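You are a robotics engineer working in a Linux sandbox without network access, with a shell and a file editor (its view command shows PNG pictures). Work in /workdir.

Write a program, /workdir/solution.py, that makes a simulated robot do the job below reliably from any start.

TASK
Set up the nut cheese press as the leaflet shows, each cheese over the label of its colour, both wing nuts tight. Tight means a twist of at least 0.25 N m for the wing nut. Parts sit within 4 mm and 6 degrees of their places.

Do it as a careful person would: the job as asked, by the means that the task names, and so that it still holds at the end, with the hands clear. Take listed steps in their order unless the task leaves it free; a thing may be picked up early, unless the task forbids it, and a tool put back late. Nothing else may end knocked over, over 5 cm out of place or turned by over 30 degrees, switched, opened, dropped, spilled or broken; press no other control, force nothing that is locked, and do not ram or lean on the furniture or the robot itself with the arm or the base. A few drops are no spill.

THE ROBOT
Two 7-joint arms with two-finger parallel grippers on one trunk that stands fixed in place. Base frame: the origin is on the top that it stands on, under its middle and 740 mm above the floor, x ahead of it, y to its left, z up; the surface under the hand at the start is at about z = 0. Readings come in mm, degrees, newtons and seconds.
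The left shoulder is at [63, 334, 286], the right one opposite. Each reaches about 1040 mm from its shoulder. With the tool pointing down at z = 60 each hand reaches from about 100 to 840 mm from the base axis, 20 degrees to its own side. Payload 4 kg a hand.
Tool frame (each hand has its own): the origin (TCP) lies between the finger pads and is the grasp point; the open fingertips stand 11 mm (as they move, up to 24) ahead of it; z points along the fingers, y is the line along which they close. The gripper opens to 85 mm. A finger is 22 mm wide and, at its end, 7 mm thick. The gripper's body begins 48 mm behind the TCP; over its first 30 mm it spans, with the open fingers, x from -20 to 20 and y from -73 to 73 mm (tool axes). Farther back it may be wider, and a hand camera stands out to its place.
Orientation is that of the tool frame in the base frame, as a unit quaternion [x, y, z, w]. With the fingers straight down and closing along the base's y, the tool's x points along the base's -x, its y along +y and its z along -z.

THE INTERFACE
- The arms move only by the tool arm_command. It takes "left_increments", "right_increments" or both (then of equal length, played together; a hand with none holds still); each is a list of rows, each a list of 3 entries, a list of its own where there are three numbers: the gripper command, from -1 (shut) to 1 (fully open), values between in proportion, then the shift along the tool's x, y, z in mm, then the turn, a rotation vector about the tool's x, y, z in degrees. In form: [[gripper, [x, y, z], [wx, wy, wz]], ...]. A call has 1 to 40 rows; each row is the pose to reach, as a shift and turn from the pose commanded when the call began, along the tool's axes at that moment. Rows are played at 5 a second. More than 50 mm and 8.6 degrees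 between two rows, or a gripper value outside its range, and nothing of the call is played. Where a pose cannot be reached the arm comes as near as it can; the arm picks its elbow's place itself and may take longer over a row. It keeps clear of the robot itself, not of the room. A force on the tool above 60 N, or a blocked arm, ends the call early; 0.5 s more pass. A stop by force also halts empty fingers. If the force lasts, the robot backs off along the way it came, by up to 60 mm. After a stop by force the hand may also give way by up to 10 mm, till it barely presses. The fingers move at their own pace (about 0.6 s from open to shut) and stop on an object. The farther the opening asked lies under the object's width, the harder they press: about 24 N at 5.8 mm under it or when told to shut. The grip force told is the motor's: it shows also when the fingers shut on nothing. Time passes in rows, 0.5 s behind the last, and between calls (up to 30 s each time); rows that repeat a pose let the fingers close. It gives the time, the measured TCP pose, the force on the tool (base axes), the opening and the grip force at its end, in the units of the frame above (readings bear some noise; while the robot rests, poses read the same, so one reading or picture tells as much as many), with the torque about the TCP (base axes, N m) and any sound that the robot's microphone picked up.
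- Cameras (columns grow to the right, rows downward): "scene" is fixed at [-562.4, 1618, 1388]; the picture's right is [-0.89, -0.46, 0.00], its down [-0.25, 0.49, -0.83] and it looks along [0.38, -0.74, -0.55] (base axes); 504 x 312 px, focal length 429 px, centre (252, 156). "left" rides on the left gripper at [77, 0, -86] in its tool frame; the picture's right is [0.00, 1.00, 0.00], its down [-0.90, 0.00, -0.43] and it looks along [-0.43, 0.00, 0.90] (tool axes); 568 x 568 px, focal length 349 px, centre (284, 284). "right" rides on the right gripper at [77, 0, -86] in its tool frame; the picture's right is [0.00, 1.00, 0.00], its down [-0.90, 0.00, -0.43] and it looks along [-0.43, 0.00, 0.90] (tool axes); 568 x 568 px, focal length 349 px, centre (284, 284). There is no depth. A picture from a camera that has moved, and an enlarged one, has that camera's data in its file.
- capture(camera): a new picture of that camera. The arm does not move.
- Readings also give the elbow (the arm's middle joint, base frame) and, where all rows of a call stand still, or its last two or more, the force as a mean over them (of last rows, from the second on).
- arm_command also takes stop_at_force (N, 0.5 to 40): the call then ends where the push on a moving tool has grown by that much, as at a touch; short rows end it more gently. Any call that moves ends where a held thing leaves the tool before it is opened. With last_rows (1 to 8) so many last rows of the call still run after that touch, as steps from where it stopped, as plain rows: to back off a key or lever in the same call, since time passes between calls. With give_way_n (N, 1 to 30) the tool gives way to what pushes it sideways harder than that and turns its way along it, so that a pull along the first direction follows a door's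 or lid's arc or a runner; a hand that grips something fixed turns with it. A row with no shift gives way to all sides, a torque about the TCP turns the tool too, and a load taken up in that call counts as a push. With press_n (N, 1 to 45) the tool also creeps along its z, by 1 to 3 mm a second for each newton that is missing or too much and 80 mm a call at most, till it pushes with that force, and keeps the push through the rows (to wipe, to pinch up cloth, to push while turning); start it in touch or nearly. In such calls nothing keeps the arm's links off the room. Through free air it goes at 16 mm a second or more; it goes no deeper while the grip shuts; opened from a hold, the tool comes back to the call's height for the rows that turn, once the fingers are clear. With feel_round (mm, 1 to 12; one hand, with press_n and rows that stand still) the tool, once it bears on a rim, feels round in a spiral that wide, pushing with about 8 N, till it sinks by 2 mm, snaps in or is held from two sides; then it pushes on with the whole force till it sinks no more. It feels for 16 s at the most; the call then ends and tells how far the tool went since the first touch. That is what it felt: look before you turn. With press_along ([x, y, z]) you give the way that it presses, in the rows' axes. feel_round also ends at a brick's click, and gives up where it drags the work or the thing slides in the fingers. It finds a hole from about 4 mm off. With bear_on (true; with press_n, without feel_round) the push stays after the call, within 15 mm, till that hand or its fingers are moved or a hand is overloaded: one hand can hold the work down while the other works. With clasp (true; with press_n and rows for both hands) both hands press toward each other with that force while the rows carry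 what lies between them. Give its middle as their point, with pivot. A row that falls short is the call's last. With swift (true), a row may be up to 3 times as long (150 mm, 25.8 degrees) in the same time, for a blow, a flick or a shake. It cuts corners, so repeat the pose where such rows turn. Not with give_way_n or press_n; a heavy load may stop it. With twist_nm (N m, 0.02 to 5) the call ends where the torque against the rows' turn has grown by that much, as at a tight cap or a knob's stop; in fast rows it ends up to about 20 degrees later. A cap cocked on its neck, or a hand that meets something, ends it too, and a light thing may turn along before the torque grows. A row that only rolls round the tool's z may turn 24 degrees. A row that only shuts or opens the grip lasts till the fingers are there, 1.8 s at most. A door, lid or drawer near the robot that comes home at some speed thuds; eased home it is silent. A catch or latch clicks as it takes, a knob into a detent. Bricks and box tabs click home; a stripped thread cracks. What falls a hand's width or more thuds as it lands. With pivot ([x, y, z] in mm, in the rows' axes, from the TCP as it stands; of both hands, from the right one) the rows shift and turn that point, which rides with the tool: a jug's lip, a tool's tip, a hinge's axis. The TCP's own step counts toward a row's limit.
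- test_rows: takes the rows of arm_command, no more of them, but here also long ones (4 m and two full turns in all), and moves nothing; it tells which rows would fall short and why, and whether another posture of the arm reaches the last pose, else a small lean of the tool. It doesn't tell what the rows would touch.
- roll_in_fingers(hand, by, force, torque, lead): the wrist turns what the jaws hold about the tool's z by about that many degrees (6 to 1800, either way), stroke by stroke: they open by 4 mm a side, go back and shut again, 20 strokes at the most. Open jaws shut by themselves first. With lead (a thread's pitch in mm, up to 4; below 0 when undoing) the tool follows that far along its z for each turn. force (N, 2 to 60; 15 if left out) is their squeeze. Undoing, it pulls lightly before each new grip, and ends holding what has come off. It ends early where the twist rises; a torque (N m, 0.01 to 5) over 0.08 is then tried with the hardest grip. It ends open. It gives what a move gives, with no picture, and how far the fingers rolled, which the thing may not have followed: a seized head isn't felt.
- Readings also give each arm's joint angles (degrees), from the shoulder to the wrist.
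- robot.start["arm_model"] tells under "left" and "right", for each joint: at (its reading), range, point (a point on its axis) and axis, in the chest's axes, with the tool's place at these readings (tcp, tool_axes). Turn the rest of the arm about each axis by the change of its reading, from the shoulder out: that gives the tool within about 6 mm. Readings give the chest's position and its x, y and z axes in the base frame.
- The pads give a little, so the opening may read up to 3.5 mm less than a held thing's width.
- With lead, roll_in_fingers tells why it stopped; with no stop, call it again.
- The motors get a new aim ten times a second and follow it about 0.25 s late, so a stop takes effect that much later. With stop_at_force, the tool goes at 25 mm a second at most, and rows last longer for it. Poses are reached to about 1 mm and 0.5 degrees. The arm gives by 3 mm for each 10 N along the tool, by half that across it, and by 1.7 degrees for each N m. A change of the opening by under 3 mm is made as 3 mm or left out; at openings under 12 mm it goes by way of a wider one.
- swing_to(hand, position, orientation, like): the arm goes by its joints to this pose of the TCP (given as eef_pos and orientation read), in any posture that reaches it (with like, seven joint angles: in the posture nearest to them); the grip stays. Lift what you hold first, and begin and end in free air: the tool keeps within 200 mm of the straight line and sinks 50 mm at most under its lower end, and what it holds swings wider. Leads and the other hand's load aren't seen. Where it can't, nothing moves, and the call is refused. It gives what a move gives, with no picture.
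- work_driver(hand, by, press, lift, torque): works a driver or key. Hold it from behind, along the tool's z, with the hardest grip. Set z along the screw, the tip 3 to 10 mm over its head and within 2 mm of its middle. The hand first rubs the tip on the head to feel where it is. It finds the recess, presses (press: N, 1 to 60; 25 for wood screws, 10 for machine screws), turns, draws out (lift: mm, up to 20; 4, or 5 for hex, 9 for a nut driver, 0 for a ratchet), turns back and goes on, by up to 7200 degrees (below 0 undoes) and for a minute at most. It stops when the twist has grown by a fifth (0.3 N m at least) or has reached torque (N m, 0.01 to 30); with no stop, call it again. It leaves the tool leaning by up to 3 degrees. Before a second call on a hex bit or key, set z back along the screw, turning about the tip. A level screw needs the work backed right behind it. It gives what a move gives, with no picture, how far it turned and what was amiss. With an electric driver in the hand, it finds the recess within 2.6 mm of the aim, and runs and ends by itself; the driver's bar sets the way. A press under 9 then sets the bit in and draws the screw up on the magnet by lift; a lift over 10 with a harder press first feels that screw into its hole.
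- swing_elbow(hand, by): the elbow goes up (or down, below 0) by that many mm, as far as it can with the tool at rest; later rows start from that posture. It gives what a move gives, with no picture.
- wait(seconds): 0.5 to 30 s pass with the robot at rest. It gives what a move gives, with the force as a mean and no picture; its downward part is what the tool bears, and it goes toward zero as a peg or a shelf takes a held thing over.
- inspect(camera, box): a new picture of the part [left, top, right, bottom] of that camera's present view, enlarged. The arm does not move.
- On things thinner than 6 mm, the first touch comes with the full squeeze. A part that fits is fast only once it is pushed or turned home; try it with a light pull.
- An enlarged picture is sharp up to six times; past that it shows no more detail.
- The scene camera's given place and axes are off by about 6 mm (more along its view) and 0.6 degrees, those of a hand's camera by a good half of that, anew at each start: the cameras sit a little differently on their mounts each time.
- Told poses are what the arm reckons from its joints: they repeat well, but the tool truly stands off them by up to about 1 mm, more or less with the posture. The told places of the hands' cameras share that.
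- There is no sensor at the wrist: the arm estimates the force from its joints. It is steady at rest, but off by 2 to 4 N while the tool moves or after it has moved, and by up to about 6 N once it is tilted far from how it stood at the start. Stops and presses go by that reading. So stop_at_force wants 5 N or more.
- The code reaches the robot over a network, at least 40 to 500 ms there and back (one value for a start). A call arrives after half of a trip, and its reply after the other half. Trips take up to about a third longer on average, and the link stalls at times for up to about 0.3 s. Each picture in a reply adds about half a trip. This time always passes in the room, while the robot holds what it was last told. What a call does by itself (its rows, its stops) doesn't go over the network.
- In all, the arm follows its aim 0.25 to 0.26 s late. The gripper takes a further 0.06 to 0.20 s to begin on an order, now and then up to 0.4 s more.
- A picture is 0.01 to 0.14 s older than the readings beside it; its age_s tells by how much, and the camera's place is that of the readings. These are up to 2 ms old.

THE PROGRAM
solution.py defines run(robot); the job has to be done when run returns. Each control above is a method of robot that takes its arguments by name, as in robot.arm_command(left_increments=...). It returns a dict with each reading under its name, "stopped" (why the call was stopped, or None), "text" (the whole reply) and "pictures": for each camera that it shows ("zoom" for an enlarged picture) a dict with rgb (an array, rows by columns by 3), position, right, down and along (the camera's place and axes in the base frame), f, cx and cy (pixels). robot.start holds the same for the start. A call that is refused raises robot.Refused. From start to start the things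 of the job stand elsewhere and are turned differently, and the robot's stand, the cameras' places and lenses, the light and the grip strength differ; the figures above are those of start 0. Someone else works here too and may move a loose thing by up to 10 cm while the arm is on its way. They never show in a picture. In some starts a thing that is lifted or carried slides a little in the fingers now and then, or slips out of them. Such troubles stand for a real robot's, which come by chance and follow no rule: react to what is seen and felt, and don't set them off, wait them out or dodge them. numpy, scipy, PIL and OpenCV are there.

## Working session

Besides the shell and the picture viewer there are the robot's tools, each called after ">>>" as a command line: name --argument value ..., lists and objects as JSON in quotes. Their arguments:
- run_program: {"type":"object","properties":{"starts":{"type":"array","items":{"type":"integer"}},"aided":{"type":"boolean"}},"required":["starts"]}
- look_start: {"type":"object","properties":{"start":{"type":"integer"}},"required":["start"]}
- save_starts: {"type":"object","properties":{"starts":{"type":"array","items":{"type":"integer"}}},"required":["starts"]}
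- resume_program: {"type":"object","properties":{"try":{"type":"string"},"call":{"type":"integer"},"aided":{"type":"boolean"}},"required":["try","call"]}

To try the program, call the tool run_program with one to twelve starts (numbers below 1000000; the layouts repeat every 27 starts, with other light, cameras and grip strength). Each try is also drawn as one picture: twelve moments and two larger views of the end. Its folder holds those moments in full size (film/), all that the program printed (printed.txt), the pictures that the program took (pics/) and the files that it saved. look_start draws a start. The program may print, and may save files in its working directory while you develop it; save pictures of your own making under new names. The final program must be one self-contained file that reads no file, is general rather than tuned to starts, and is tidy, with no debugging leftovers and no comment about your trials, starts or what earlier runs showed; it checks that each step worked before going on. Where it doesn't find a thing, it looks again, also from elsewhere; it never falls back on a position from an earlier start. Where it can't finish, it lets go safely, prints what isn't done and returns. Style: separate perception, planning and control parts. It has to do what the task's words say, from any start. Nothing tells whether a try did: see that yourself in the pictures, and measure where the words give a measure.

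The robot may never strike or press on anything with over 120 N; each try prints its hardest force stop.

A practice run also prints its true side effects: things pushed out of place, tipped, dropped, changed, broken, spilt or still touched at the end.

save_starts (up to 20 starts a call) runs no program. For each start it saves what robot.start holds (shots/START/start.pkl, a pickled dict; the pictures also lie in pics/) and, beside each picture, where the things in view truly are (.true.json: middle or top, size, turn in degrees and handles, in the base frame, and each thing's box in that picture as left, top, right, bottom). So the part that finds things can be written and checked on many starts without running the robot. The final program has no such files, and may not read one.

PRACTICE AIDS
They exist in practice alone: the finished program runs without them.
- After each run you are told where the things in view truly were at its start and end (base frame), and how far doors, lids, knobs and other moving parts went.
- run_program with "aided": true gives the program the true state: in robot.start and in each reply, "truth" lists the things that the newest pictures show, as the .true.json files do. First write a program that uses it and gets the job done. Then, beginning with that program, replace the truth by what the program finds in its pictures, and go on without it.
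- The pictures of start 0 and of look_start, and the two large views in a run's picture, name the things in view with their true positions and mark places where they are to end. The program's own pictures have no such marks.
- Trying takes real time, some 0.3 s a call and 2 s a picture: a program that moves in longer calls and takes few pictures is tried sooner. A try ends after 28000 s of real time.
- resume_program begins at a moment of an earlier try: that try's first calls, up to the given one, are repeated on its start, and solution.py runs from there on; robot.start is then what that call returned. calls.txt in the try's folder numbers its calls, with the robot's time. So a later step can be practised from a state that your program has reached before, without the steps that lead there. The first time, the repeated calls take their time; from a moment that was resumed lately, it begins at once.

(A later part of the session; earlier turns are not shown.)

```bash
cd /workdir/dev/src; cat 4_search.py 5_planning.py
```

```text
def overhead(views, xs, ys, height, colour):
    """The views laid on a level plane and summed up, as four maps: the two parts of the edge normal
    at twice its angle, the likeness to the colour, and how many views show the spot."""
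    plane = grid(xs, ys, [height]).reshape(len(xs), len(ys), 3)
    maps = np.zeros((4, len(xs), len(ys)), np.float32)
    for view in views:
        pixels = view.project(plane)
        blur = max(0.6, 0.5 * (xs[1] - xs[0]) * view.focal / (view.eye[2] - height))
        rgb = sample(cv2.GaussianBlur(view.rgb, (0, 0), blur), pixels)
        gx, gy = (cv2.Sobel(rgb, -1, 1 - dy, dy, scale=1 / 8) for dy in (1, 0))
        xx, xy, yy = (np.einsum('ijk,ijk->ij', a, b) / 3 for a, b in ((gx, gx), (gx, gy), (gy, gy)))
        norm = xx + yy + (2 + 0.025 * rgb[..., 1]) ** 2
        shown = cv2.erode(sample(view.clear, pixels), np.ones((3, 3), np.uint8))
        maps += shown * np.array([(xx - yy) / norm, 2 * xy / norm, likeness(sample(view.tints, pixels), colour),
                                  np.ones_like(norm)])
    return maps


def thinned(points, count):
    return points[np.unique(np.linspace(0, len(points) - 1, count).astype(int))]


def search(shape, views, area, rests):
    """Yield likely poses of the shape over the area (a pair of corners), the best first; it lies in one of the `rests`."""
    cell = np.clip(shape.radius / 20, 1.25, 4)
    rim = int(np.linalg.norm(shape.skin, axis=1).max() / cell) + 2
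    xs, ys = (np.arange(low - rim * cell, high + rim * cell, cell) for low, high in np.transpose(area))
    maps = functools.lru_cache(None)(lambda level: overhead(views, xs, ys, level * 2 * cell, shape.colour))

    def maps_at(point):
        i, j = rim + np.round(point[:2] / cell).astype(int)
        return maps(round(point[2] / 2 / cell))[:, i:i + len(xs) - 2 * rim, j:j + len(ys) - 2 * rim]

    def score(pose, edges):
        flat = unit(edges[:, 3:] @ pose[:2, :3].T)
        weights = 1 / ((flat @ flat.T) ** 2).sum(1)     # so that each direction counts the same
        match, cover = 0, 0.4 * float(weights.sum())
        for point, (x, y), weight in zip(apply(pose, edges[:, :3]), flat.tolist(), weights.tolist()):
            cos, sin, _, shown = maps_at(point)
            match, cover = match + weight * (y * y - x * x) * cos - weight * 2 * x * y * sin, cover + weight * shown
        alike, shown = sum(maps_at(point)[2:] for point in apply(pose, thinned(shape.paint, 10)))
        return match / cover * (0.15 + alike / (shown + 2))

    poses, best, which = [], 0, 0
    for rest in rests:
        above = rest[:3, 3] + 1000 * UP
        points, tangents = shape.edges(apply(inverse(rest), above))
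        seen = unhidden(apply(rest, points), above, [Thing('', shape, rest)]) & (np.abs(tangents @ rest[2, :3]) < 0.9)
        edges = thinned(np.hstack([points, tangents])[seen], 48)
        period = shape.symmetry if abs(rest[2, 2]) > 0.9 else 360
        for yaw in np.arange(0, period or 1, np.degrees(1.5 * cell / shape.radius)):
            poses.append(rigid(turn=yaw * UP) @ rest)
            scores = score(poses[-1], edges)
            best, which = np.maximum(best, scores), np.where(scores > best, len(poses) - 1, which)
    while best.max() > 0.08:
        i, j = np.unravel_index(np.argmax(best), best.shape)
        log('   peak', best[i, j], xs[rim + i], ys[rim + j])  #DEV
        yield shifted(poses[which[i, j]], (xs[rim + i], ys[rim + j], 0))
        cv2.circle(best, (int(j), int(i)), int(14 / cell), 0, -1)


def candidates(name, shape, views, area, rests, others, count):
    """The likeliest things of the shape that lie on the free counter, clear of the others."""
    guesses = (Thing(name, shape, pose) for pose in search(shape, views, area, rests))
    return itertools.islice((guess for guess in guesses
                             if on_counter(guess) and not any(overlap(guess, other) for other in others)), count)


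def freedom_of(thing):
    """How far a thing that was seen before may be off, as it rests on its support."""
    shows_turn = thing.shape.symmetry or 20 < lean_of(thing.pose) < 160
    turn = 25 if thing.shape is NUT else 250 / thing.shape.radius
    return leeway((2.5, 2.5, 0), (0, 0, turn if shows_turn else 0))


def settled(guess, views, others, freedom):
    """The guess fitted again and again, as long as its fit grows."""
    best = fitted(guess, views, others, freedom)
    for _ in range(2):
        if 0.25 < best.fit < 0.6:
            best = max(best, fitted(best, views, others, freedom), key=lambda thing: thing.fit)
    return best


def overlap(thing, other):
    """Whether the two would take up the same room."""
    first, second = sorted((thing, other), key=lambda t: t.shape.radius)
    local = apply(inverse(second.pose) @ first.pose, first.shape.skin[::5])
    inside = np.all((local > second.shape.low + 3) & (local < second.shape.high - 3), axis=1)
    if second.shape is SLAB:
        inside &= local[:, 2] < 16
    elif not second.shape.symmetry:
        inside &= np.hypot(*local[:, :2].T) < second.shape.radius - 3
    return inside.mean() > 0.1


def calibrate(views, shapes, area):
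    """The camera's true seat on the hand, from views of a tray with three things of each of the shapes."""
    things = [thing for shape in shapes for thing in candidates('', shape, views, area, [rigid(TRAY_FLOOR * UP)], [], 3)]
    refine(things, views, [], leeway((3, 3, 0)), (7, 5, 4, 3, 2, 1.5), leeway((1.5, 1.5, 4), 0.3))
    things = [thing for thing in things if thing.fit > 0.3]
    refine(things, views, [], leeway((1, 1, 0)), (2, 1.5, 1, 1), leeway((0.7, 0.7, 2), 0.15))
    log('mount', views[0].mount[:3, 3], turn_of(views[0].mount), [round(t.fit, 2) for t in things])  #DEV
    return views[0].mount


def read_labels(slab, views, others):
    """The tints of the three labels on the slab's side, in the order of SLOTS; None if they don't show."""
    for side in (-1, 1):
        patches = [apply(slab.pose, grid(slot + np.array([-19, -17, 17, 19]), [52 * side], (9, 12, 15)))
                   for slot in SLOTS]
        tints = [tints_at(patch, views, [slab, *others]) for patch in patches]
        if min(map(len, tints)) >= 6:
            tints = np.array([np.median(tint, axis=0) for tint in tints])
            if np.ptp(tints, axis=0).max() > 0.25:
                return tints
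    return None


def matched(cheeses, labels):
    """The cheeses in the order of the labels that are nearest to their tints."""
    _, order = linear_sum_assignment([[((label - cheese.tint) ** 2).sum() for cheese in cheeses] for label in labels])
    return [cheeses[k] for k in order]


class Terrain:
    """A map of the heights of the things on the counter and of what stands behind and beside them."""
    CELL, CORNER, SIZE = 1.5, np.array([0.0, -780.0]), (540, 1000)

    def __init__(self, things):
        x, y = np.indices(self.SIZE) * self.CELL + self.CORNER[:, None, None]
        leaflet = np.clip((x - 528) * np.tan(np.radians(60)), 0, 280) * ((y > -262) & (y < 200))
        jars = 150 * (np.hypot(x - 665, np.maximum(y + 490, 0)) < 63)
        kitchen_roll, cloth, wall = 240 * (np.hypot(x - 660, y - 370) < 70), 40 * (y < -565), 300 * (x > 720)
        self.heights = np.max([leaflet, jars, kitchen_roll, cloth, wall], axis=0).astype(np.float32)
        for thing in things:
            points = apply(thing.pose, thing.shape.fine_skin)
            np.maximum.at(self.heights, self.cells(points), points[:, 2])
        self.widened = {}

    def cells(self, points):
        return tuple(np.clip((points[:, :2] - self.CORNER) / self.CELL + 0.5, 0, np.array(self.SIZE) - 1).astype(int).T)

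    def rise(self, points, margin):
        """How far the points would have to rise to clear all that stands within `margin` of them."""
        if margin not in self.widened:
            size = 2 * round(margin / self.CELL) + 1
            self.widened[margin] = cv2.dilate(self.heights, cv2.getStructuringElement(cv2.MORPH_ELLIPSE, (size, size)))
        return (self.widened[margin][self.cells(points)] - points[:, 2]).max()


ROOM = Terrain([])


def on_counter(thing):
    """Whether the thing is on the free counter; the leaflet behind it bears drawings of all the parts."""
    return ROOM.rise(np.array([thing.middle * (1, 1, 0)]), 0) < 12


class Scene:
    """What is known of the things on the counter.  `press` lists the slab and the parts that sit on it."""

    def __init__(self):
        self.fixtures, self.things, self.press = [], [], []

    def all(self, shape):
        return [thing for thing in self.things if thing.shape is shape]

    def besides(self, *things):
        return [other for other in self.things if other not in things]

    def neighbours(self, part):
        """The loose things that stand close enough to the part to hinder the fingers, the nearest first."""
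        skin = cKDTree(apply(part.pose, part.shape.skin)[:, :2])
        gaps = {other: skin.query(apply(other.pose, other.shape.skin)[:, :2])[0].min()
                for other in self.besides(part, *self.press)}
        return sorted((other for other in gaps if gaps[other] < 45), key=gaps.get)

    def terrain(self, *without):
        return Terrain(self.fixtures + self.besides(*without))

    def floor_at(self, point):
        on_tray = any(thing.shape is TRAY and thing.contains([[*point[:2], 2]])[0] for thing in self.fixtures)
        return TRAY_FLOOR if on_tray else 0.0

    def add_tray(self, views, area, with_rails):
        for tray in candidates('tray', TRAY, views, area, [np.eye(4)], [], 1):
            tray = settled(tray, views, [], freedom_of(tray))
            log('tray', tray.fit, tray.pose[:3, 3], bearing(tray.pose[:3, 0]))  #DEV
            self.fixtures.append(tray)
            if with_rails:
                facing_away = rigid(tray.pose[:3, 3], wrapped(bearing(tray.pose[:3, 0]), 180) * UP)
                self.fixtures.append(Thing('rails', RAILS, facing_away))

    def find(self, name, shape, count, views, area, others):
        """Up to `count` things of the shape that stand upright in the area, clear of the others."""
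        heights = (4, 12, 20) if shape is BAR else (0,) if shape is SLAB else (TRAY_FLOOR,)
        found = []
        for guess in candidates(name, shape, views, area, [rigid(z * UP) for z in heights], others, count + 5):
            if sum(thing.credit > 0.58 for thing in found) == count:
                break
            if shape is BAR:
                trial = settled(guess, views, others, leeway((4, 4, 4), (18, 4, 2), guess.pose[:3, :3]))
            else:
                guess.pose[2, 3] = self.floor_at(guess.middle)
                trial = settled(guess, views, others, freedom_of(guess))
            log('find', name, trial.fit, trial.pose[:3, 3], turn_of(trial.pose), trial.shown)  #DEV
            rivals = [thing for thing in found if overlap(trial, thing)]
            if trial.credit > max([GOOD_FIT] + [rival.credit for rival in rivals]):
                found = [thing for thing in found if thing not in rivals] + [trial]
        return sorted(found, key=lambda thing: -thing.credit)[:count]

    def find_fallen(self, name, shape, views, area, others):
        """A list of the one thing of the shape, if any, that lies in the area: upright, askew or tipped over,
        on the counter or on other things."""
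        terrain = Terrain(self.fixtures + others)
        twins = [other for other in others if other.shape is shape]
        tops = {round(apply(part.pose, part.shape.height * UP)[2]) for part in self.press[1:]}
        found = []
        for levels, rest in itertools.product(([2], [12, 23, 32, *tops]), shape.rests):
            for guess in candidates(name, shape, views, area, [shifted(rest, z * UP) for z in levels], twins, 4):
                askew = settled(guess, views, others, leeway(3, 9))
                level = Thing(name, shape, shifted(guess.pose, terrain.rise(apply(guess.pose, shape.skin), 0) * UP))
                level = fitted(level, views, others, freedom_of(level))
                supported = -5 < terrain.rise(apply(askew.pose, shape.skin), 0) < 12 or askew.credit > 0.6
                log('fallen', name, levels[0], askew.credit, askew.middle, lean_of(askew.pose), supported, 'level', level.credit, level.middle)  #DEV
                trial = askew if supported and askew.credit > level.credit + 0.04 else level
                if trial.credit > GOOD_FIT and not any(overlap(trial, twin) for twin in twins):
                    found.append(trial)
            if any(thing.credit > 0.65 for thing in found):
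                break
        return sorted(found, key=lambda thing: thing.credit)[-1:]

    def discover(self, name, shape, count, views, area, thorough):
        """Add things of the shape till there are `count`; tell whether there are."""
        if len(self.all(shape)) < count:
            self.things += self.find(name, shape, count - len(self.all(shape)), views, area, self.things)
        for _ in range(thorough * (count - len(self.all(shape)))):
            self.things += self.find_fallen(name, shape, views, area, self.things)
        return len(self.all(shape)) == count

    def move(self, thing, pose):
        """Set a thing's pose; the press moves as a whole, but does not turn with a nut."""
        motion = rigid((pose - thing.pose)[:3, 3]) if thing.shape is NUT else pose @ inverse(thing.pose)
        for other in self.press * (thing in self.press):
            other.pose = motion @ other.pose
        thing.pose = pose

    def follow(self, thing, views, trust=0):
        """Correct the pose of a thing that is about where it was, unless it seems off by less than `trust`;
        tell whether it is there."""
        seen = fitted(thing, views, self.besides(thing), freedom_of(thing))
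        log('follow', thing.name, seen.fit, seen.pose[:3, 3], seen.pose[:3, 3] - thing.pose[:3, 3], truth_gap(seen), bearing(seen.pose[:3, 0]))  #DEV
        if seen.fit > GOOD_FIT and np.linalg.norm(seen.middle - thing.middle) >= trust:
            self.move(thing, seen.pose)
        return seen.fit > GOOD_FIT

    def rod_offset(self, place, view):
        """How far the view shows the end of the rod at this place along the slab to be off; None if it doesn't."""
        slab = self.press[0]
        rod = Thing('rod', ROD, slab.pose @ rigid((place, 0, 0)))
        seen = fitted(rod, [view], self.besides(slab), leeway((1.5, 1.5, 0)))
        log('rod', seen.fit, (seen.pose - rod.pose)[:3, 3], seen.pose[:3, 3])  #DEV
        return (seen.pose - rod.pose)[:3, 3] if seen.fit > 0.35 else None

    def strays(self, view):
        """The things that the view should show plainly, but doesn't."""
        strays = []
        for thing in self.besides(*self.press[1:]):
            others, ghost = self.besides(thing), Thing(thing.name, thing.shape, thing.pose)
            shown, whole = len(visible_edges(thing, view, others)[0]), len(thing.shape.edges(1000 * UP)[0])
            if shown > 0.4 * whole and thing.shape.radius > 20 * view.pixel_size(thing.middle):
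                refine([ghost], [view], others, freedom_of(thing), (4, 2.5, 1.5, 1))
                if ghost.fit < 0.3 and fitted(thing, [view], others, freedom_of(thing)).fit < 0.3:
                    strays.append(thing)
                    log('stray', thing.name, ghost.fit, shown / whole, truth_gap(thing))  #DEV
        return strays

    def seek(self, thing, views, area):
        """Find a thing anew in the area; tell whether it is there."""
        if thing in self.press:
            found = self.find(thing.name, thing.shape, 1, views, area, self.besides(*self.press))
        else:
            found = self.find_fallen(thing.name, thing.shape, views, area, self.besides(thing))
        for seen in found:
            log('sought', thing.name, seen.fit, seen.middle, lean_of(seen.pose), truth_gap(seen))  #DEV
            turned_round = thing.shape.symmetry and seen.pose[:3, 0] @ thing.pose[:3, 0] < 0
            self.move(thing, seen.pose @ rigid(turn=180 * bool(turned_round) * UP))
        return bool(found)

    def sits(self, part, pose, views):
        """Whether the views show the part at this pose."""
        seen = fitted(Thing(part.name, part.shape, pose), views, self.besides(part), leeway(1.5, (1.5, 1.5, 1)))
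        off = (seen.pose - pose)[:3, 3]
        log('check', part.name, seen.fit, off, lean_of(seen.pose), truth_gap(seen))  #DEV
        return seen.fit > GOOD_FIT and np.hypot(*off[:2]) < 3.5 and abs(off[2]) < 2.8 and lean_of(seen.pose) < 5


# ====================================================================================== planning

SHOULDERS = {'left': np.array([60.0, 330.0, 286.0]), 'right': np.array([60.0, -330.0, 286.0])}
UPPER_ARM, FOREARM, WRIST = 420.0, 314.0, 309.5
DOWNWARD = rigid(turn=(0, 180, 0))
CLEARANCE = 17.0
MARGINS = (1.5, 4.5, 7.5, 13.5)

# How a part is held: its width there; the openings to come down with, to let go with and to ask for when
# squeezing; and, best first, the heights of the fingertips on it and the tool's offsets along it, pitches and rolls.
Grip = collections.namedtuple('Grip', 'width approach release squeeze tips offsets pitches rolls spin',
                              defaults=[(0,), 0])
PITCHES = (0, 6, -6, 12, -12, 18)
GRIPS = {
    PAN: Grip(76, 85, 85, 71, (5.5, 10), (0, 12, -12), PITCHES[:3]),
    PLATE: Grip(44.6, 56, 50, 40, (8.6,), (0,), (0,)),
    MOULD: Grip(53, 66, 60, 48, (20, 28), (0,), PITCHES),
    CHEESE: Grip(43.5, 58, 50, 40.3, (7.5, 12), (0,), PITCHES),
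    PLUNGER: Grip(22, 36, 32, 17.5, (15.5, 20.5), (0,), PITCHES),
    BAR: Grip(32, 50, 44, 0, (2.5, 7), (0, 15, -15), (0,)),
    SPRING: Grip(16.4, 30, 26, 12.5, (6, 14), (0,), PITCHES[:5]),
    NUT: Grip(17.6, 34, 52, 0, (2.2,), (0,), (0,)),
}


def tipped(part):
    return lean_of(part.pose) > 35


def makeshift_grip(part):
    """How to take a part that lies awkwardly.  One that has tipped over is taken at a slant, so that the wrist
    can stand it up."""
    grip = GRIPS[part.shape]
    if not tipped(part):
        if part.shape is PLATE:
            return Grip(54, 63, 63, 49, (2, 4), (0,), (0, 12, -12))
        opening = min(85, grip.width + 9)
        return grip._replace(approach=opening, release=opening, rolls=(0, 12, -12),
                             tips=(*grip.tips, part.shape.height - 5), pitches=(0, 12, -12, 24, -24))
    grip = grip._replace(offsets=(0, 3, -3), pitches=(45, -45, 33, -33, 57, -57))
    return grip._replace(width=41, approach=54, squeeze=36, tips=(4, 8), spin=90) if part.shape is NUT else grip


def hand_pose(stance):
    """The tool's pose for a stance: x, y, z, yaw, and the lean as a turn about x and y."""
    return rigid(stance[:3], (*stance[4:], 0)) @ rigid(turn=stance[3] * UP) @ DOWNWARD


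def wrist_from_shoulder(pose, side):
    return pose[:3, 3] - WRIST * pose[:3, 2] - SHOULDERS[side]


def stance_of(pose, side):
    """The stance for a pose, its yaw counted within the one turn that the last joint can make."""
    lean = unit(np.cross(pose[:3, 2], UP)) * (180 - lean_of(pose))
    yaw = bearing((rigid(turn=-lean) @ pose @ DOWNWARD)[:3, 0])
    azimuth = bearing(wrist_from_shoulder(pose, side))
    return np.array([*pose[:3, 3], azimuth + (yaw - azimuth) % 360, *lean[:2]])


def wrist_turn(pose, side):
    """The tool's yaw as the last joint sees it, from 0 to 360."""
    return stance_of(pose, side)[3] - bearing(wrist_from_shoulder(pose, side))


def within_reach(pose, side, spare=0):
    """Whether the arm reaches the pose with its elbow up and in front, and its wrist's joints well within range."""
    wrist = wrist_from_shoulder(pose, side)
    distance = np.linalg.norm(wrist)
    if not 260 + spare < distance < 715 - spare:
        return False
    elevation = (np.arcsin(wrist[2] / distance)
                 + np.arccos((UPPER_ARM ** 2 + distance ** 2 - FOREARM ** 2) / (2 * UPPER_ARM * distance)))
    elbow = UPPER_ARM * np.array([*np.cos(elevation) * unit(wrist[:2]), np.sin(elevation)])
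    x, y, z = unit(wrist - elbow) @ pose[:3, :3]
    return (np.degrees(elevation) < 92 - spare and 12 < np.degrees(np.arccos(z)) < 114 - spare
            and max(abs(bearing((x, y))), abs(wrist_turn(pose, side) - 180)) < 165 - 2 * spare)


def swivel_of(elbow, pose, side):
    """The angle by which the elbow stands out of the upright plane through shoulder and wrist."""
    axis = unit(wrist_from_shoulder(pose, side))
    across = unit(np.cross(UP, axis))
    elbow = elbow - SHOULDERS[side]
    return bearing((elbow @ np.cross(axis, across), elbow @ across))


@functools.lru_cache(maxsize=None)
def hand_points(opening):
    """The points of the hand's skin that can meet something from above."""
    points = hand_shape(opening).skin
    points = points[np.argsort(-points[:, 2])]
    _, lowest = np.unique(np.round(points / (3, 3, 12)), axis=0, return_index=True)
    return points[lowest]


def crowding(terrain, points):
    """A cost for coming straight down to the points: it grows as they near things, and is endless at a touch."""
    if terrain.rise(points, MARGINS[0]) > 0.5:
        return np.inf
    return sum(weight * np.clip(terrain.rise(points, margin), 0, 25)
               for margin, weight in zip(MARGINS[1:], (1.5, 0.6, 0.2)))


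def holds(grip):
    """The ways to hold a part, as poses of the tool in the part's frame, each with its cost."""
    for tips, offset, pitch, roll in grid(grip.tips, grip.offsets, grip.pitches, grip.rolls):
        place = rigid((offset, 0, tips + 11 * np.sin(np.radians(abs(pitch)))), (roll, pitch, 0))
        yield (rigid(turn=grip.spin * UP) @ place @ DOWNWARD @ rigid(-fingertip(grip.width) * UP),
               0.5 * (tips - grip.tips[0]) + 0.5 * abs(offset) + 0.15 * abs(abs(pitch) - grip.pitches[0]) + abs(roll))


def options(terrain, side, shape, pose, hold, openings):
    """The tool poses that give this hold on a part at this pose, as (cost, yaw, tool pose)."""
    points = np.vstack([hand_points(round(opening)) for opening in openings])
    tools = [pose @ rigid(turn=spin * UP) @ hold for spin in np.arange(0, 360, shape.symmetry or 15)]
    found = [(crowding(terrain, apply(tool, points)) + 0.1 * (180 - lean_of(tool)), stance_of(tool, side)[3], tool)
             for tool in tools
             if lean_of(tool) > 115 and within_reach(tool, side, 6) and within_reach(shifted(tool, 70 * UP), side, 6)]
    return [option for option in found if option[0] < np.inf]


def release_options(terrain, side, shape, grip, destination, hold):
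    """As `options`, for letting go; it counts against a pose if the hand can come to it only from high above."""
    def climb(tool):
        points = apply(tool, hand_points(round(grip.width))) + 20 * UP
        return min(max(0, *(terrain.rise(points + (way * x, 0, 0), 4.5) for x in (20, 40, 60))) for way in (1, -1))

    if shape is NUT and destination[2, 3] > BAR_SEAT:
        terrain = ROOM
    return [(cost + 0.15 * climb(tool), yaw, tool)
            for cost, yaw, tool in options(terrain, side, shape, destination, hold, (grip.width, grip.release))]


def plan_grasp(terrain, side, part, grip, destinations, yaw):
    """The tool pose at which to take the part so that it can be let go at one of the destinations, or None."""
    best = np.inf, None
    for hold, effort in sorted(holds(grip), key=lambda option: option[1]):
        if effort >= best[0]:
            break
        grasps = options(terrain, side, part.shape, part.pose, hold, (grip.width, grip.approach))
        releases = (release_options(terrain, side, part.shape, grip, destination, hold) for destination in destinations)
        for release_cost, release_yaw, _ in grasps and next(filter(None, releases), []):
            for cost, grasp_yaw, tool in grasps:
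                total = effort + cost + release_cost + 0.02 * (abs(grasp_yaw - yaw) + abs(release_yaw - grasp_yaw))
                if total < best[0]:
                    best = total, tool
    log('grasp', part.name, best[0], best[1] is not None and stance_of(best[1], side))  #DEV
    return best[1]


def plan_release(terrain, side, shape, grip, destination, hold, yaw):
    """The tool pose at which to let go of a part that is held in this way; None if there is none."""
    return min(release_options(terrain, side, shape, grip, destination, hold),
               key=lambda option: option[0] + 0.02 * abs(option[1] - yaw), default=[None])[-1]


def free_spots(terrain, part):
    """Some upright poses for the part on level places with room round them, the roomy and near ones first."""
    places = sorted(grid(np.arange(210, 500, 12), np.arange(-500, 420, 12)),
                    key=lambda place: np.linalg.norm(place - part.middle[:2]))
    outline, spots = apply(rigid(turn=90 * UP), part.shape.skin) * (1, 1, 0), []
    for margin, place in itertools.product((30, 13.5), places):
        points = outline + (*place, 0)
        floor = terrain.heights[terrain.cells(points)].min()
        if (len(spots) < 8 and floor <= TRAY_FLOOR and terrain.rise(points, margin) < floor + 0.5
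                and all(np.linalg.norm(place - spot[:2, 3]) > 35 for spot in spots)):
            spots.append(rigid((*place, floor), 90 * UP))
    return spots


def between(corners, shift, turn, ease=0):
    """Stances along the corners, at most `shift` and `turn` apart; with `ease` closer at the bends and ends."""
    corners = np.array(corners)
    steps = np.diff(corners, axis=0)
    turn /= 1 + np.abs(corners[:, 4:]).max() / 200
    lengths = np.maximum(np.linalg.norm(steps[:, :3], axis=1) / shift, np.linalg.norm(steps[:, 3:], axis=1) / turn)
    bends = np.linalg.norm(np.diff(np.pad(unit(steps[:, :3]), ((1, 1), (0, 0))), axis=0), axis=1)
    marks = np.concatenate([[0], np.cumsum(lengths + ease * (bends[:-1] + bends[1:]) / 2)])
    places = np.linspace(0, marks[-1], max(1, int(np.ceil(marks[-1]))) + 1)[1:]
    return np.column_stack([np.interp(places, marks, values) for values in corners.T])


def clear_heights(terrain, stances, points, lowest, narrows):
    """Heights at which the points pass over the terrain at each of the stances, with one hump at the most.

    The margin at the sides shrinks toward both ends, over as many stances as `narrows` says.
    """
    index = np.arange(len(stances))
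    margins = np.array(MARGINS)[np.digitize(np.minimum(index, index[::-1]), (1, 2, narrows))]
    heights = [stance[2] + CLEARANCE + terrain.rise(apply(hand_pose(stance), points), margin)
               for stance, margin in zip(stances, margins)]
    heights = np.maximum(heights, lowest)
    heights[[0, -1]] = np.maximum(heights, stances[:, 2])[[0, -1]]
    heights = (heights - 25 * np.maximum(np.abs(index - index[:, None]) - 1, 0)).max(1)
    return np.minimum(np.maximum.accumulate(heights), np.maximum.accumulate(heights[::-1])[::-1])


def detours(first, last):
    """Corners of ways from one stance to another: the straight one, and those by a lane nearer or farther out,
    on which the hand has done its turning when it leaves the lane."""
    yield np.array([first, last])
    if np.linalg.norm((last - first)[:2]) > 100:
        for x, *parts in grid(np.arange(200, 490, 40), (0, 0.25, 0.5), (0.55, 0.8, 1)):
            plan = np.array([first[:2], *[(x, first[1] + part * (last - first)[1]) for part in parts], last[:2]])
            done = np.concatenate([[0], np.cumsum(np.linalg.norm(np.diff(plan, axis=0), axis=1))])
            yield np.hstack([plan, first[2:] + np.outer(np.minimum(done / done[2], 1), (last - first)[2:])])


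def plan_route(terrain, side, start, goal, points, loaded):
    """Tool poses from start to goal, round or over what is in the way.  A load is kept low, in case it should fall.

    `points` are those of the hand and its load, in the tool frame.
    """
    first, last = stance_of(start, side), stance_of(goal, side)
    lowest = (min if loaded else max)(first[2], last[2])
    least, route, pace = np.inf, [], 45
    ways = list(detours(first, last)) if np.linalg.norm((last - first)[[0, 1, 3, 4, 5]]) > 5 else []
    for narrows, risk, step in ((3, 0, 45), (9, 100, 28))[:1 + loaded]:
        for corners in ways:
            cost = risk + np.linalg.norm(np.diff(corners[:, :2], axis=0), axis=1).sum()
            if cost + 20 > least:
                continue
            stances = np.vstack([first, between(corners * (1, 1, 0, 1, 1, 1), 12, 5)])
            stances[1:, 2], stances[-1, 2] = lowest, last[2]
            stances[:, 2] = clear_heights(terrain, stances, points, lowest, narrows)
            cost += 2 * (stances[:, 2].max() - lowest) + 0.2 * loaded * (stances[:, 2] - lowest).sum()
            if cost + 20 < least:
                cost += 300 * sum(not within_reach(hand_pose(stance), side) for stance in stances[::2])
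            if cost + 20 < least:
                least, route, pace = cost, stances, step
    path = [first]
    for stance in (*route, last):
        if np.abs(stance - path[-1]).max() > 0.1 or (stance is last and len(path) == 1):
            path += list(between([path[-1], stance], 15, 8))
    return [hand_pose(stance) for stance in between(path, pace, 8, ease=0.7)]


def viewpoints(terrain, side, point, height, yaw):
    """Two tool poses from which the camera looks down on the point from different sides."""
    poses = [hand_pose([*point[:2] - 25 * np.array([np.cos(np.radians(turn)), np.sin(np.radians(turn))]),
                        height, turn, 0, lean])
             for lean in (0, 12, -12) for turn in range(0, 360, 30)]
    poses = [shifted(pose, max(0, 20 + terrain.rise(apply(pose, hand_points(85)), 13.5)) * UP) for pose in poses]
    poses = [pose for pose in poses if within_reach(pose, side, 3)]
    chosen = []
    for away in (0, 120)[:len(poses)]:
        chosen.append(min(poses, key=lambda pose: abs(abs(stance_of(pose, side)[3] - yaw) - away)
                          - 2 * lean_of(pose) + pose[2, 3]))
        yaw = stance_of(chosen[-1], side)[3]
    return chosen
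```

```bash
cd /workdir/dev/src; cat 6_control.py
```

```text
# ======================================================================================= control

class Arm:
    """One arm with its gripper and camera.

    `pose` is the tool's measured pose and `aim` the commanded one.  While a part is in the hand, `load` is
    that part, `grip` how it was taken and `hold` the tool's pose in its frame.
    """

    def __init__(self, robot, side):
        self.robot, self.side = robot, side
        self.mount, self.opening, self.aim = np.eye(4), 85.0, np.eye(4)
        self.load = self.grip = self.hold = None
        self.read({**robot.start, 'stopped': None})

    def read(self, reply, pressed=False):
        """Take in the readings.  A touch or a press leaves the commanded pose at the height reached."""
        def reading(name):
            return np.array(reply[f'{self.side}_{name}'], float)

        self.pose = rigid(reading('eef_pos'), Rotation.from_quat(reading('orientation')).as_rotvec(degrees=True))
        self.width, self.squeeze = float(reading('grip_width')), float(reading('gripper_force'))
        self.force, self.torque, self.elbow = reading('force'), reading('ft_torque'), reading('elbow')
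        stopped = reply['stopped'] or ''
        if stopped or pressed:
            self.aim = shifted(self.aim, (self.pose - self.aim)[2, 3] * UP)
        lag = inverse(self.aim) @ self.pose
        if 'measured' in stopped or np.linalg.norm(lag[:3, 3]) > 4.5 or np.linalg.norm(turn_of(lag)) > 1.5:
            self.aim = self.pose.copy()
        if self.load:
            self.load.pose = self.pose @ inverse(self.hold)

    @property
    def yaw(self):
        return stance_of(self.aim, self.side)[3]

    @property
    def holding(self):
        return self.load is not None and -3.5 < self.width - self.grip.width < 4.5 and self.squeeze > 1

    def play(self, poses, openings=None, **guards):
        """Move through the poses, a row each.  Returns why the move was stopped, or None."""
        openings = np.broadcast_to(self.opening if openings is None else openings, len(poses))
        for first in range(0, len(poses), 40):
            batch = list(zip(poses, openings))[first:first + 40]
            steps = [(inverse(self.aim) @ pose, opening) for pose, opening in batch]
            rows = [[float(opening / 42.5 - 1), step[:3, 3].tolist(), turn_of(step).tolist()]
                    for step, opening in steps]
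            reply = self.robot.arm_command(**{f'{self.side}_increments': rows}, **guards)
            self.aim, self.opening = batch[-1]
            log_move(self, reply, len(rows), guards)  #DEV
            self.read(reply, 'press_n' in guards)
            if reply['stopped']:
                return reply['stopped']
        return None

    def line(self, goal, step=45):
        """Poses on the straight way to a goal that is turned but little from the aim."""
        stances = between([stance_of(self.aim, self.side), stance_of(goal, self.side)], step, 8)
        return [hand_pose(stance) for stance in stances]

    def roll(self, by, step, shift=(0, 0, 0), sink=0.0):
        """Poses that shift the tool and then roll it clockwise about its own axis, while it goes on by `sink`."""
        parts = np.linspace(0, 1, int(np.ceil(abs(by) / step)) + 1)
        return [shifted(self.aim, shift) @ rigid(part * sink * UP, part * by * UP) for part in parts]

    def lower(self, depth, sideways=(0, 0), step=4):
        """Go down gently till something is felt or the depth is reached."""
        above = shifted(self.aim, (*sideways, 0))
        drops = np.linspace(0, depth, max(1, int(np.ceil(depth / step))) + 1)[1:]
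        return self.play([shifted(above, -drop * UP) for drop in drops], stop_at_force=7)

    def feel_in(self, force):
        """Feel round for the opening that the load has just missed, and push it in."""
        self.play([self.aim] * 2, press_n=force, press_along=(-self.aim[2, :3]).tolist(), feel_round=3)

    def tug(self):
        """Pull lightly on the load; tell whether it is fast."""
        rest = self.aim
        fast = self.play([shifted(rest, lift * UP) for lift in range(1, 10)], stop_at_force=8) and self.holding
        if fast:
            self.play([rest])
        return bool(fast)

    def close_on(self, part, grip):
        """Shut the fingers on the part; tell whether they hold it."""
        self.play([self.aim], grip.squeeze)
        hold = inverse(part.pose) @ self.pose
        self.load, self.grip = part, grip
        self.hold = hold @ rigid((0, apply(inverse(hold), part.shape.middle)[1], 0))
        return self.holding

    def let_go(self, lift=55):
        opening, self.load = self.grip.release, None
        self.play([self.aim] + self.line(shifted(self.aim, lift * UP), 20), opening)

    def raise_elbow(self):
        """Keep the elbow from wandering sideways, where the room has a shelf and a camera post."""
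        for _ in range(4):
            if abs(swivel_of(self.elbow, self.pose, self.side)) < 18:
                break
            self.read(self.robot.swing_elbow(hand=self.side, by=200))
            log('elbow', swivel_of(self.elbow, self.pose, self.side))  #DEV

    def look(self):
        picture = self.robot.capture(camera=self.side)['pictures'][self.side]
        return View(picture, self.pose, self.width, self.mount)
```

```bash
cd /workdir/dev/src; cat 7_job.py
```

```text
# =========================================================================================== job

class Mishap(Exception):
    """A step went wrong and may be tried again."""


class PressMoved(Mishap):
    """The press has to be found anew."""


class GiveUp(Exception):
    """The job cannot be finished."""


class Seat(collections.namedtuple('Seat', 'base place entry')):
    """Where a part goes: the part that it is aligned with, its place in that part's frame, and how far above
    that place it first meets its guide."""

    @property
    def pose(self):
        return levelled(self.base.pose @ rigid(self.place))


# Stances from which each hand surveys its side of the counter, further ones for what those don't show,
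# the areas that it searches, and what it is to find there.
SURVEYS = {'left': [(450, -10, 280, 0, 0, 10), (270, -20, 200, 0, 0, -10), (410, 280, 265, 90, 0, 0),
                    (385, 290, 200, 170, 0, 0), (350, 280, 135, 250, 0, 0)],
           'right': [(420, -340, 265, 70, 0, 0), (420, -360, 265, 170, 0, 0), (380, -330, 195, 270, 0, 0),
                     (340, -320, 135, 200, 0, 0)]}
SECOND_LOOKS = {'left': [(440, 380, 220, 200, 0, 0), (450, 170, 220, 120, 0, 0), (420, -40, 250, 60, 0, 0),
                         (260, 40, 230, 20, 0, 0)],
                'right': [(450, -440, 200, 150, 0, 0), (450, -220, 200, 230, 0, 0), (430, 0, 250, 290, 0, 0),
                          (260, -90, 230, 330, 0, 0)]}
AREAS = {'left': [(170, -180), (560, 480)], 'right': [(170, -570), (600, 200)]}
PARTS = {'left': [('drip pan', PAN, 1), ('slab', SLAB, 1), ('drain plate', PLATE, 3), ('mould', MOULD, 3)],
         'right': [('bar', BAR, 1), ('plunger', PLUNGER, 3), ('cheese', CHEESE, 3), ('spring', SPRING, 2),
                   ('wing nut', NUT, 2)]}

# Before a part goes on a rod it is held to one side, so that the camera sees the rod's end.
ASIDE = {BAR: (0, 34, 0), SPRING: (-8, 12, -8), NUT: (-8, 14, -8)}
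NUT_START, PITCH = 153.7, 1.25
TIGHT = 0.45


class Job:
    def __init__(self, robot):
        self.left, self.right = Arm(robot, 'left'), Arm(robot, 'right')
        self.scene = Scene()
        self.labels, self.tight = None, []

    @property
    def slab(self):
        return self.scene.press[0]

    # ---- getting about

    def travel(self, arm, goal, opening=None):
        """Take the hand and its load to the goal."""
        other = self.right if arm is self.left else self.left
        if abs(other.pose[1, 3] - goal[1, 3]) < 280 and abs(other.pose[1, 3]) < 370:
            self.park(other)
        opening = arm.opening if opening is None else opening
        extra = apply(inverse(arm.hold), arm.load.shape.skin) if arm.load else hand_points(round(opening))
        route = plan_route(self.scene.terrain(arm.load), arm.side, arm.aim, goal,
                           np.vstack([hand_points(round(arm.width)), extra]), arm.load is not None)
        stopped = arm.play(route, [arm.opening] * min(2, len(route) - 1) + [opening] * max(1, len(route) - 2))
        if stopped or (arm.load and not arm.holding):
            raise Mishap(stopped or f'the {arm.load.name} slipped out')
        arm.raise_elbow()

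    def look_from(self, arm, poses):
        views = []
        for pose in poses:
            self.travel(arm, pose, 85)
            views.append(arm.look())
        return views

    def park(self, arm):
        yaw = np.clip(arm.yaw, 60, 300)
        self.travel(arm, hand_pose((420, 380 * np.sign(SHOULDERS[arm.side][1]), 230, yaw, 0, 0)))

    def arm_for(self, thing):
        """The arm whose side the thing belongs to, unless it lies too far over on the other."""
        on_the_left = any(shape is thing.shape for _, shape, _ in PARTS['left'])
        return self.left if thing.middle[1] > (-150 if on_the_left else 170) else self.right

    # ---- finding things

    def survey(self):
        """Find all the parts and read the labels."""
        middle_views = []
        for arm, shapes in ((self.left, (PLATE, MOULD)), (self.right, (CHEESE, PLUNGER))):
            arm.raise_elbow()
            area, views = AREAS[arm.side], self.look_from(arm, map(hand_pose, SURVEYS[arm.side]))
            arm.mount = calibrate(views[-4:], shapes, area)
            for view in views:
                view.set_mount(arm.mount)
            middle_views = middle_views or views[:2]
            self.scene.add_tray(views, (370, 300 * np.sign(SHOULDERS[arm.side][1])) + np.array([[-90], [90]]),
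                                with_rails=arm is self.right)
            for thorough in (False, True):
                missing = [name for name, shape, count in PARTS[arm.side] if not self.scene.discover(
                    name, shape, count, views + middle_views * (shape is SPRING), area, thorough)]
                if missing and not thorough:
                    views = views[-2:] + self.look_from(arm, map(hand_pose, SECOND_LOOKS[arm.side]))
            if missing:
                raise GiveUp(f'I cannot find every {missing[0]}')
        self.scene.press = self.scene.all(SLAB)
        self.labels = read_labels(self.slab, middle_views[1:], [])
        if self.labels is None:
            fronts = [hand_pose((*self.slab.middle[:2] - (75, aside), 190, 20, 0, -10)) for aside in (-50, 50)]
            self.labels = read_labels(self.slab, self.look_from(self.left, fronts), self.scene.besides(self.slab))
        log('labels', self.labels, [t.tint for t in self.scene.all(CHEESE)])  #DEV
        if self.labels is None:
            raise GiveUp('I cannot read the labels')

    def outlooks(self, thing):
        """Views in which to search for a thing, each set with the area to search; from near at first, then all over."""
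        for height, reach in ((150, 120), (250, 240)):
            arm = self.arm_for(thing)
            poses = viewpoints(self.scene.terrain(), arm.side, thing.middle, thing.middle[2] / 3 + height, arm.yaw)
            if poses:
                yield self.look_from(arm, poses), thing.middle[:2] + np.array([[-reach], [reach]])
        for arm in sorted((self.left, self.right), key=lambda arm: arm is not self.arm_for(thing)):
            for stance in SECOND_LOOKS[arm.side]:
                poses = viewpoints(self.scene.terrain(), arm.side, stance[:2], stance[2], arm.yaw)
                if poses:
                    yield self.look_from(arm, poses), stance[:2] + np.array([[-160], [160]])

    def relocate(self, thing, seat=None):
        """Look for a thing that is not where it was; tell whether it turns out to sit on the seat."""
        for views, area in self.outlooks(thing):
            if seat and self.scene.sits(thing, seat.pose, views):
                return True
            if self.scene.seek(thing, views, area):
                return False
        raise GiveUp(f'I have lost the {thing.name}')

    def sight_rods(self, arm):
        """Correct the place and the turn of the press from a near view of each rod's end."""
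        offsets = {}
        for place in sorted(RODS, key=lambda x: -apply(self.slab.pose, (x, 0, 0))[1]):
            end = apply(self.slab.pose, (place, 0, ROD_TOP))
            self.travel(arm, hand_pose((*end + (0, 0, 40), np.clip(arm.yaw, 90, 270), 0, 0)), 85)
            offsets[place] = self.scene.rod_offset(place, arm.look())
        first, second = (offsets[place] for place in RODS)
        if first is None or second is None:
            return self.relocate(self.slab)
        turn = np.degrees((second - first) @ self.slab.pose[:3, 1] / np.ptp(RODS))
        log('rods', (first + second) / 2, turn)  #DEV
        self.scene.move(self.slab, nudged(self.slab.pose, (first + second) / 2, turn * UP))

    def sight(self, seat, part, view):
        """Correct the place of the press from a picture of the seat, which a long part hides for the most part."""
        offset = self.scene.rod_offset(seat.place[0], view) if part.shape in (SPRING, NUT) else None
        if offset is not None:
            self.scene.move(self.slab, shifted(self.slab.pose, offset))
        elif not any(self.scene.follow(base, [view], trust=3 * (part.shape in (PAN, BAR)))
                     for base in (seat.base, self.slab)):
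            raise PressMoved('the press is not where it was')

    # ---- taking and placing

    def take(self, arm, part, grip, destinations):
        """Grasp the part so that it can be let go at one of the destinations; tell whether there is room for that."""
        for _ in range(4):
            terrain = ROOM if part in self.scene.press else self.scene.terrain(part)
            tool = plan_grasp(terrain, arm.side, part, grip, destinations, arm.yaw)
            if tool is None:
                return False
            hold, before = inverse(part.pose) @ tool, part.middle
            self.travel(arm, shifted(tool, max(60, part.shape.radius) * UP), grip.approach)
            view = arm.look()
            if not self.scene.follow(part, [view]):
                raise (PressMoved if part in self.scene.press else Mishap)(f'the {part.name} is not where it was')
            strays = self.scene.strays(view)
            for stray in strays:
                self.relocate(stray)
            if not strays and np.linalg.norm(part.middle - before) < 5:
                break
        else:
            raise Mishap('things do not stay in their places')
        tool = part.pose @ hold
        gap = (tool - arm.pose)[:3, 3]
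        arm.play(arm.line(nudged(arm.aim, gap + 26 * UP, turn_of(tool @ inverse(arm.pose))[2] * UP)))
        gap = (tool - arm.pose)[:3, 3]
        if arm.lower(-gap[2], gap[:2], step=5) and arm.pose[2, 3] > tool[2, 3] + 2:
            raise Mishap(f'the fingers met something at the {part.name}')
        if not arm.close_on(part, grip):
            raise Mishap(f'the fingers missed the {part.name}')
        return True

    def look_at_load(self, arm):
        """See how the load sits in the fingers.  Returns the view."""
        part, view = arm.load, arm.look()
        if not arm.holding:
            raise Mishap(f'the {part.name} slipped out')
        seen = as_held(part, view, self.scene.besides(part))
        log('held', part.name, seen.fit, arm.pose[:3, :3].T @ (seen.middle - part.middle), turn_of(inverse(part.pose) @ seen.pose), truth_gap(seen))  #DEV
        if seen.fit < 0.3:
            raise Mishap(f'I cannot make out the {part.name} in the fingers')
        if seen.fit > GOOD_FIT:
            part.pose, arm.hold = seen.pose, inverse(seen.pose) @ arm.pose
        return view

    def carry(self, arm, seat):
        """Bring the load upright over its seat, and look at both."""
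        part = arm.load
        for _ in range(3 if part.shape in ASIDE else 2):
            destination, yaw = self.release_pose(arm, part, seat), arm.yaw
            if part.shape is NUT:
                yaw = bearing(destination[:3, 3] - SHOULDERS[arm.side]) + 270
            tool = plan_release(self.scene.terrain(part), arm.side, part.shape, arm.grip, destination, arm.hold, yaw)
            if tool is None:
                raise Mishap(f'the {part.name} cannot be set down as it is held')
            above = seat.pose[2, 3] + seat.entry + CLEARANCE - destination[2, 3]
            self.travel(arm, shifted(tool @ rigid(ASIDE.get(part.shape, (0, 0, 0))), above * UP))
            self.sight(seat, part, self.look_at_load(arm))
            if lean_of(part.pose) < (1.2 if part.shape is BAR else 2.5):
                break

    @staticmethod
    def release_pose(arm, part, seat):
        """Where the part is let go: one that goes into a mould when the fingers are just over the rim, a nut
        turned so that the wrist is free to go on by half a turn."""
        if part.shape is NUT:
            return rigid(seat.pose[:3, 3], (bearing(seat.pose[:3, 3] - SHOULDERS[arm.side]) + 90) * UP)
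        if seat.base.shape is MOULD:
            grip = GRIPS[part.shape]
            tips = apply(arm.hold, hand_points(round(grip.width)))[:, 2].min() if arm.load else grip.tips[0]
            return shifted(seat.pose, max(0, seat.entry - tips + 1.5) * UP)
        return seat.pose

    def align(self, arm, seat):
        """Bring the load from over its seat to just above the guide."""
        part = arm.load
        turn = wrapped(bearing(seat.pose[:3, 0]) - bearing(part.pose[:3, 0]), 180) * (part.shape in (PAN, BAR))
        for above in (CLEARANCE, 5)[part.shape not in ASIDE:]:
            arm.play(arm.line(nudged(arm.aim, (seat.pose - part.pose)[:3, 3] + (seat.entry + above) * UP, turn * UP), 20))
            turn = 0
        log('entry', (seat.pose - part.pose)[:3, 3], wrapped(bearing(seat.pose[:3, 0]) - bearing(part.pose[:3, 0]), 180))  #DEV

    @staticmethod
    def sink(arm, goal, step):
        """Lower the load gently to a pose right under it.  Returns by how much it has stopped short."""
        gap = (goal - arm.load.pose)[:3, 3]
        arm.lower(-gap[2], gap[:2], step)
        log('seat', arm.load.name, (goal - arm.load.pose)[:3, 3], arm.force)  #DEV
        return (arm.load.pose - goal)[2, 3]

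    def thread_bar(self, arm, seat, attempt):
        """Lower the bar a little way over the ends of the rods; tell whether both its holes have found them.

        If it tips, only the lower end has: the next attempt is aimed a little to one side, turning about that end.
        """
        bar = arm.load
        short = self.sink(arm, shifted(seat.pose, (seat.entry - 8) * UP), 3)
        if short > 4 and attempt:
            arm.feel_in(8)
        self.look_at_load(arm)
        if lean_of(bar.pose) > 1.5:
            pivot = min(apply(bar.pose, grid(RODS, [0], [0])), key=lambda end: end[2])
            turn = 0.45 * (attempt + 1) * (-1) ** attempt
            self.scene.move(self.slab, nudged(self.slab.pose, 0, turn * UP, apply(inverse(self.slab.pose), pivot)))
        return lean_of(bar.pose) <= 1.5 and bar.pose[2, 3] < ROD_TOP - 3

    def put(self, arm, seat):
        """Put the load on its seat and let go."""
        part = arm.load

        def shortfall():
            return (part.pose - self.release_pose(arm, part, seat))[2, 3]

        for attempt in range(4):
            self.carry(arm, seat)
            self.align(arm, seat)
            if part.shape is BAR and not self.thread_bar(arm, seat, attempt):
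                continue
            tolerance = min(4, seat.entry / 2.4)
            for retry in range(2):
                goal = self.release_pose(arm, part, seat)
                self.sink(arm, shifted(goal, -2 * UP) if np.allclose(goal, seat.pose) else goal, 3 + 2 * (seat.entry > 20))
                if shortfall() > tolerance and not retry:
                    self.look_at_load(arm)
                if shortfall() <= tolerance or (part.pose - seat.pose)[2, 3] > seat.entry - 3:
                    break
            if shortfall() > tolerance and attempt and part.shape is not CHEESE:
                arm.feel_in(10)
            if shortfall() <= tolerance or (part.pose - seat.pose)[2, 3] < seat.entry - 12:
                return arm.let_go()
        raise Mishap(f'the {part.name} does not go in')

    def set_aside(self, arm):
        """Stand the load on a free place nearby."""
        part, terrain = arm.load, self.scene.terrain(arm.load)
        for lift, spot in itertools.product((0, 4, 10), free_spots(terrain, part)):
            tool = plan_release(terrain, arm.side, part.shape, arm.grip, shifted(spot, lift * UP), arm.hold, arm.yaw)
            if tool is not None:
                self.travel(arm, shifted(tool, CLEARANCE * UP))
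                arm.lower(CLEARANCE + 3)
                return arm.let_go()
        raise Mishap(f'I find no place for the {part.name}')

    def back_off(self, arm):
        """After a mishap: get the hand free and empty."""
        if arm.holding and arm.load not in self.scene.press:
            with contextlib.suppress(Mishap):
                return self.set_aside(arm)
            if arm.holding:
                arm.lower(arm.load.pose[2, 3])
        if arm.load:
            arm.let_go(30)
        else:
            arm.play(arm.line(shifted(arm.aim, 30 * UP), 15))

    def shift_aside(self, part):
        """Move a part to a free place, where it will stand upright; tell whether the fingers have room for that."""
        arm, spots = self.arm_for(part), free_spots(self.scene.terrain(), part)
        grips = [makeshift_grip(part)] if tipped(part) else [GRIPS[part.shape], makeshift_grip(part)]
        try:
            if not any(self.take(arm, part, grip, spots) for grip in grips):
                return False
            self.look_at_load(arm)
            self.set_aside(arm)
        except Mishap as mishap:
            self.recover(mishap)
            self.relocate(part)
        return True

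    def make_room(self, part, seat):
        """Deal with a part that cannot be taken as it has to be held: if it would be but for its loose
        neighbours, move one of those, and else the part itself."""
        arm, neighbours = self.arm_for(part), self.scene.neighbours(part)
        hemmed_in = not tipped(part) and plan_grasp(self.scene.terrain(part, *neighbours), arm.side, part, GRIPS[part.shape],
                                                    [self.release_pose(arm, part, seat)], arm.yaw) is not None
        if not any(map(self.shift_aside, [*neighbours, part] if hemmed_in else [part, *neighbours])):
            raise Mishap(f'the fingers have no room at the {part.name}')

    def attempt(self, part, seat):
        """One go at getting the part on its seat; tell whether it sits there."""
        arm = self.arm_for(part)
        if tipped(part) or not self.take(arm, part, GRIPS[part.shape], [self.release_pose(arm, part, seat)]):
            self.make_room(part, seat)
            return False
        if part.shape is NUT:
            return self.start_nut(arm, seat)
        self.put(arm, seat)
        return self.scene.sits(part, seat.pose, [arm.look()])

    def install(self, part, seat):
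        """Get the part on its seat, whatever befalls it on the way."""
        log('=====', part.name)  #DEV
        for attempt in range(10):
            try:
                if (attempt and self.relocate(part, part.shape is not NUT and seat)) or self.attempt(part, seat):
                    part.pose = part.pose if part.shape is NUT else seat.pose
                    return self.scene.press.append(part)
            except Mishap as mishap:
                self.recover(mishap)
        raise GiveUp(f'the {part.name} will not go into its place')

    def recover(self, mishap):
        print('Trying again:', mishap)
        log('MISHAP', mishap)  #DEV
        for arm in (self.left, self.right):
            if arm.load or arm.pose[2, 3] < 200:
                self.back_off(arm)
        if isinstance(mishap, PressMoved):
            self.relocate(self.slab)

    def install_each(self, shape, seats):
        """Fill the seats, each with the nearest loose part of the shape.  Returns the parts."""
        for seat in seats:
            loose = [thing for thing in self.scene.all(shape) if thing not in self.scene.press]
            self.install(min(loose, key=lambda thing: np.linalg.norm(thing.middle - seat.pose[:3, 3])), seat)
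        return self.scene.press[-len(seats):]

    # ---- the wing nuts

    def start_nut(self, arm, seat):
        """Set the held nut on its rod, turn it till the thread has taken, and let go."""
        for attempt in range(4):
            self.carry(arm, seat)
            self.align(arm, seat)
            self.sink(arm, shifted(seat.pose, -2 * UP), 3)
            if attempt > 1:
                arm.feel_in(8)
            axis = inverse(arm.hold)[:3, 3]
            arm.play([nudged(arm.aim, 0, -turn * UP, axis) for turn in np.linspace(7.5, 180, 24)], press_n=5, twist_nm=TIGHT)
            if arm.tug():
                arm.let_go()
                return True
        raise Mishap('the wing nut does not catch the thread')

    def screw(self, nut, strokes):
        """Turn a nut down by so many half turns at the most; note whether it has come tight.

        A hand that is off the rod's axis is dragged across by twice that much in a half turn, which shows
        how to centre it for the next.
        """
        arm, grip, drag = self.right, GRIPS[NUT], np.zeros(3)
        nut.pose = levelled(nut.pose)
        if not self.take(arm, nut, grip, [nut.pose]):
            raise Mishap('the wing nut is out of reach')
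        for stroke in range(strokes):
            if stroke or wrist_turn(arm.aim, arm.side) < 180:
                arm.load = None
                arm.play([arm.aim] + arm.roll(-180, 15, drag * (0.4, 0.4, 0)), grip.release)
                arm.raise_elbow()
                if not arm.close_on(nut, grip):
                    raise Mishap('the fingers missed the wing nut')
            start, step = arm.pose, 15 if nut.pose[2, 3] > NUT_START - 5 else 7.5
            log('nut', nut.pose[:3, 3], bearing(nut.pose[:3, 0]), drag)  #DEV
            if arm.play(arm.roll(180, step, sink=PITCH / 2), twist_nm=TIGHT):
                self.tight.append(nut)
                arm.play([arm.aim] * 4)  #DEV
                arm.play([arm.aim] * 4, grip.release)  #DEV
                arm.close_on(nut, grip)  #DEV
                arm.play(arm.roll(24, 1.5), twist_nm=0.35)  #DEV
                arm.play([arm.aim] * 4)  #DEV
                break
            drag = (arm.pose - start)[:3, 3]
        arm.let_go()

    def tighten(self, nuts):
        """Turn the nuts down by turns, so that the bar stays level, till both are tight."""
        for strokes, nut in itertools.product((10, 8, 8, 8, 8), nuts):
            try:
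                if nut not in self.tight:
                    self.screw(nut, strokes)
            except Mishap as mishap:
                self.recover(mishap)
        if len(self.tight) < len(nuts):
            raise GiveUp('a wing nut does not come tight')

    # ---- the leaflet's steps

    def assemble(self):
        self.survey()
        slab, cheeses = self.slab, matched(self.scene.all(CHEESE), self.labels)
        pan, = self.install_each(PAN, [Seat(slab, (0, 0, 19), 4.2)])
        plates = self.install_each(PLATE, [Seat(pan, (x, 0, 4.3), 3.3) for x in SLOTS])
        moulds = self.install_each(MOULD, [Seat(plate, (0, 0, 8), 6) for plate in plates])
        for cheese, mould in zip(cheeses, moulds):
            self.install(cheese, Seat(mould, (0, 0, 6), 42))
        self.install_each(PLUNGER, [Seat(mould, (0, 0, 30), 18) for mould in moulds])
        self.sight_rods(self.right)
        self.install_each(BAR, [Seat(slab, (0, 0, BAR_SEAT), ROD_TOP - BAR_SEAT)])
        self.install_each(SPRING, [Seat(slab, (x, 0, 117), ROD_TOP - 117) for x in RODS])
        nuts = self.install_each(NUT, [Seat(slab, (x, 0, NUT_START), ROD_TOP - NUT_START) for x in RODS])
        self.tighten(nuts[::-1])

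    def stand_clear(self):
        """Empty both hands, and then take them away from the work."""
        for arm in (self.left, self.right):
            if arm.load:
                self.back_off(arm)
        for arm in (self.left, self.right):
            with contextlib.suppress(Mishap, arm.robot.Refused):
                self.park(arm)

    def undone(self):
        loose = [thing.name for thing in self.scene.besides(*self.scene.press)] if self.labels is not None else ['all']
        return f'parts not in place: {", ".join(loose) or "none"}; wing nuts not tight: {2 - len(self.tight)}'


def run(robot):
    job = Job(robot)
    try:
        job.assemble()
    except (GiveUp, Mishap, robot.Refused) as reason:
        print(f'Not done, as {reason} ({job.undone()})')
    else:
        print('The press is set up, with both wing nuts tight.')
    job.stand_clear()
```

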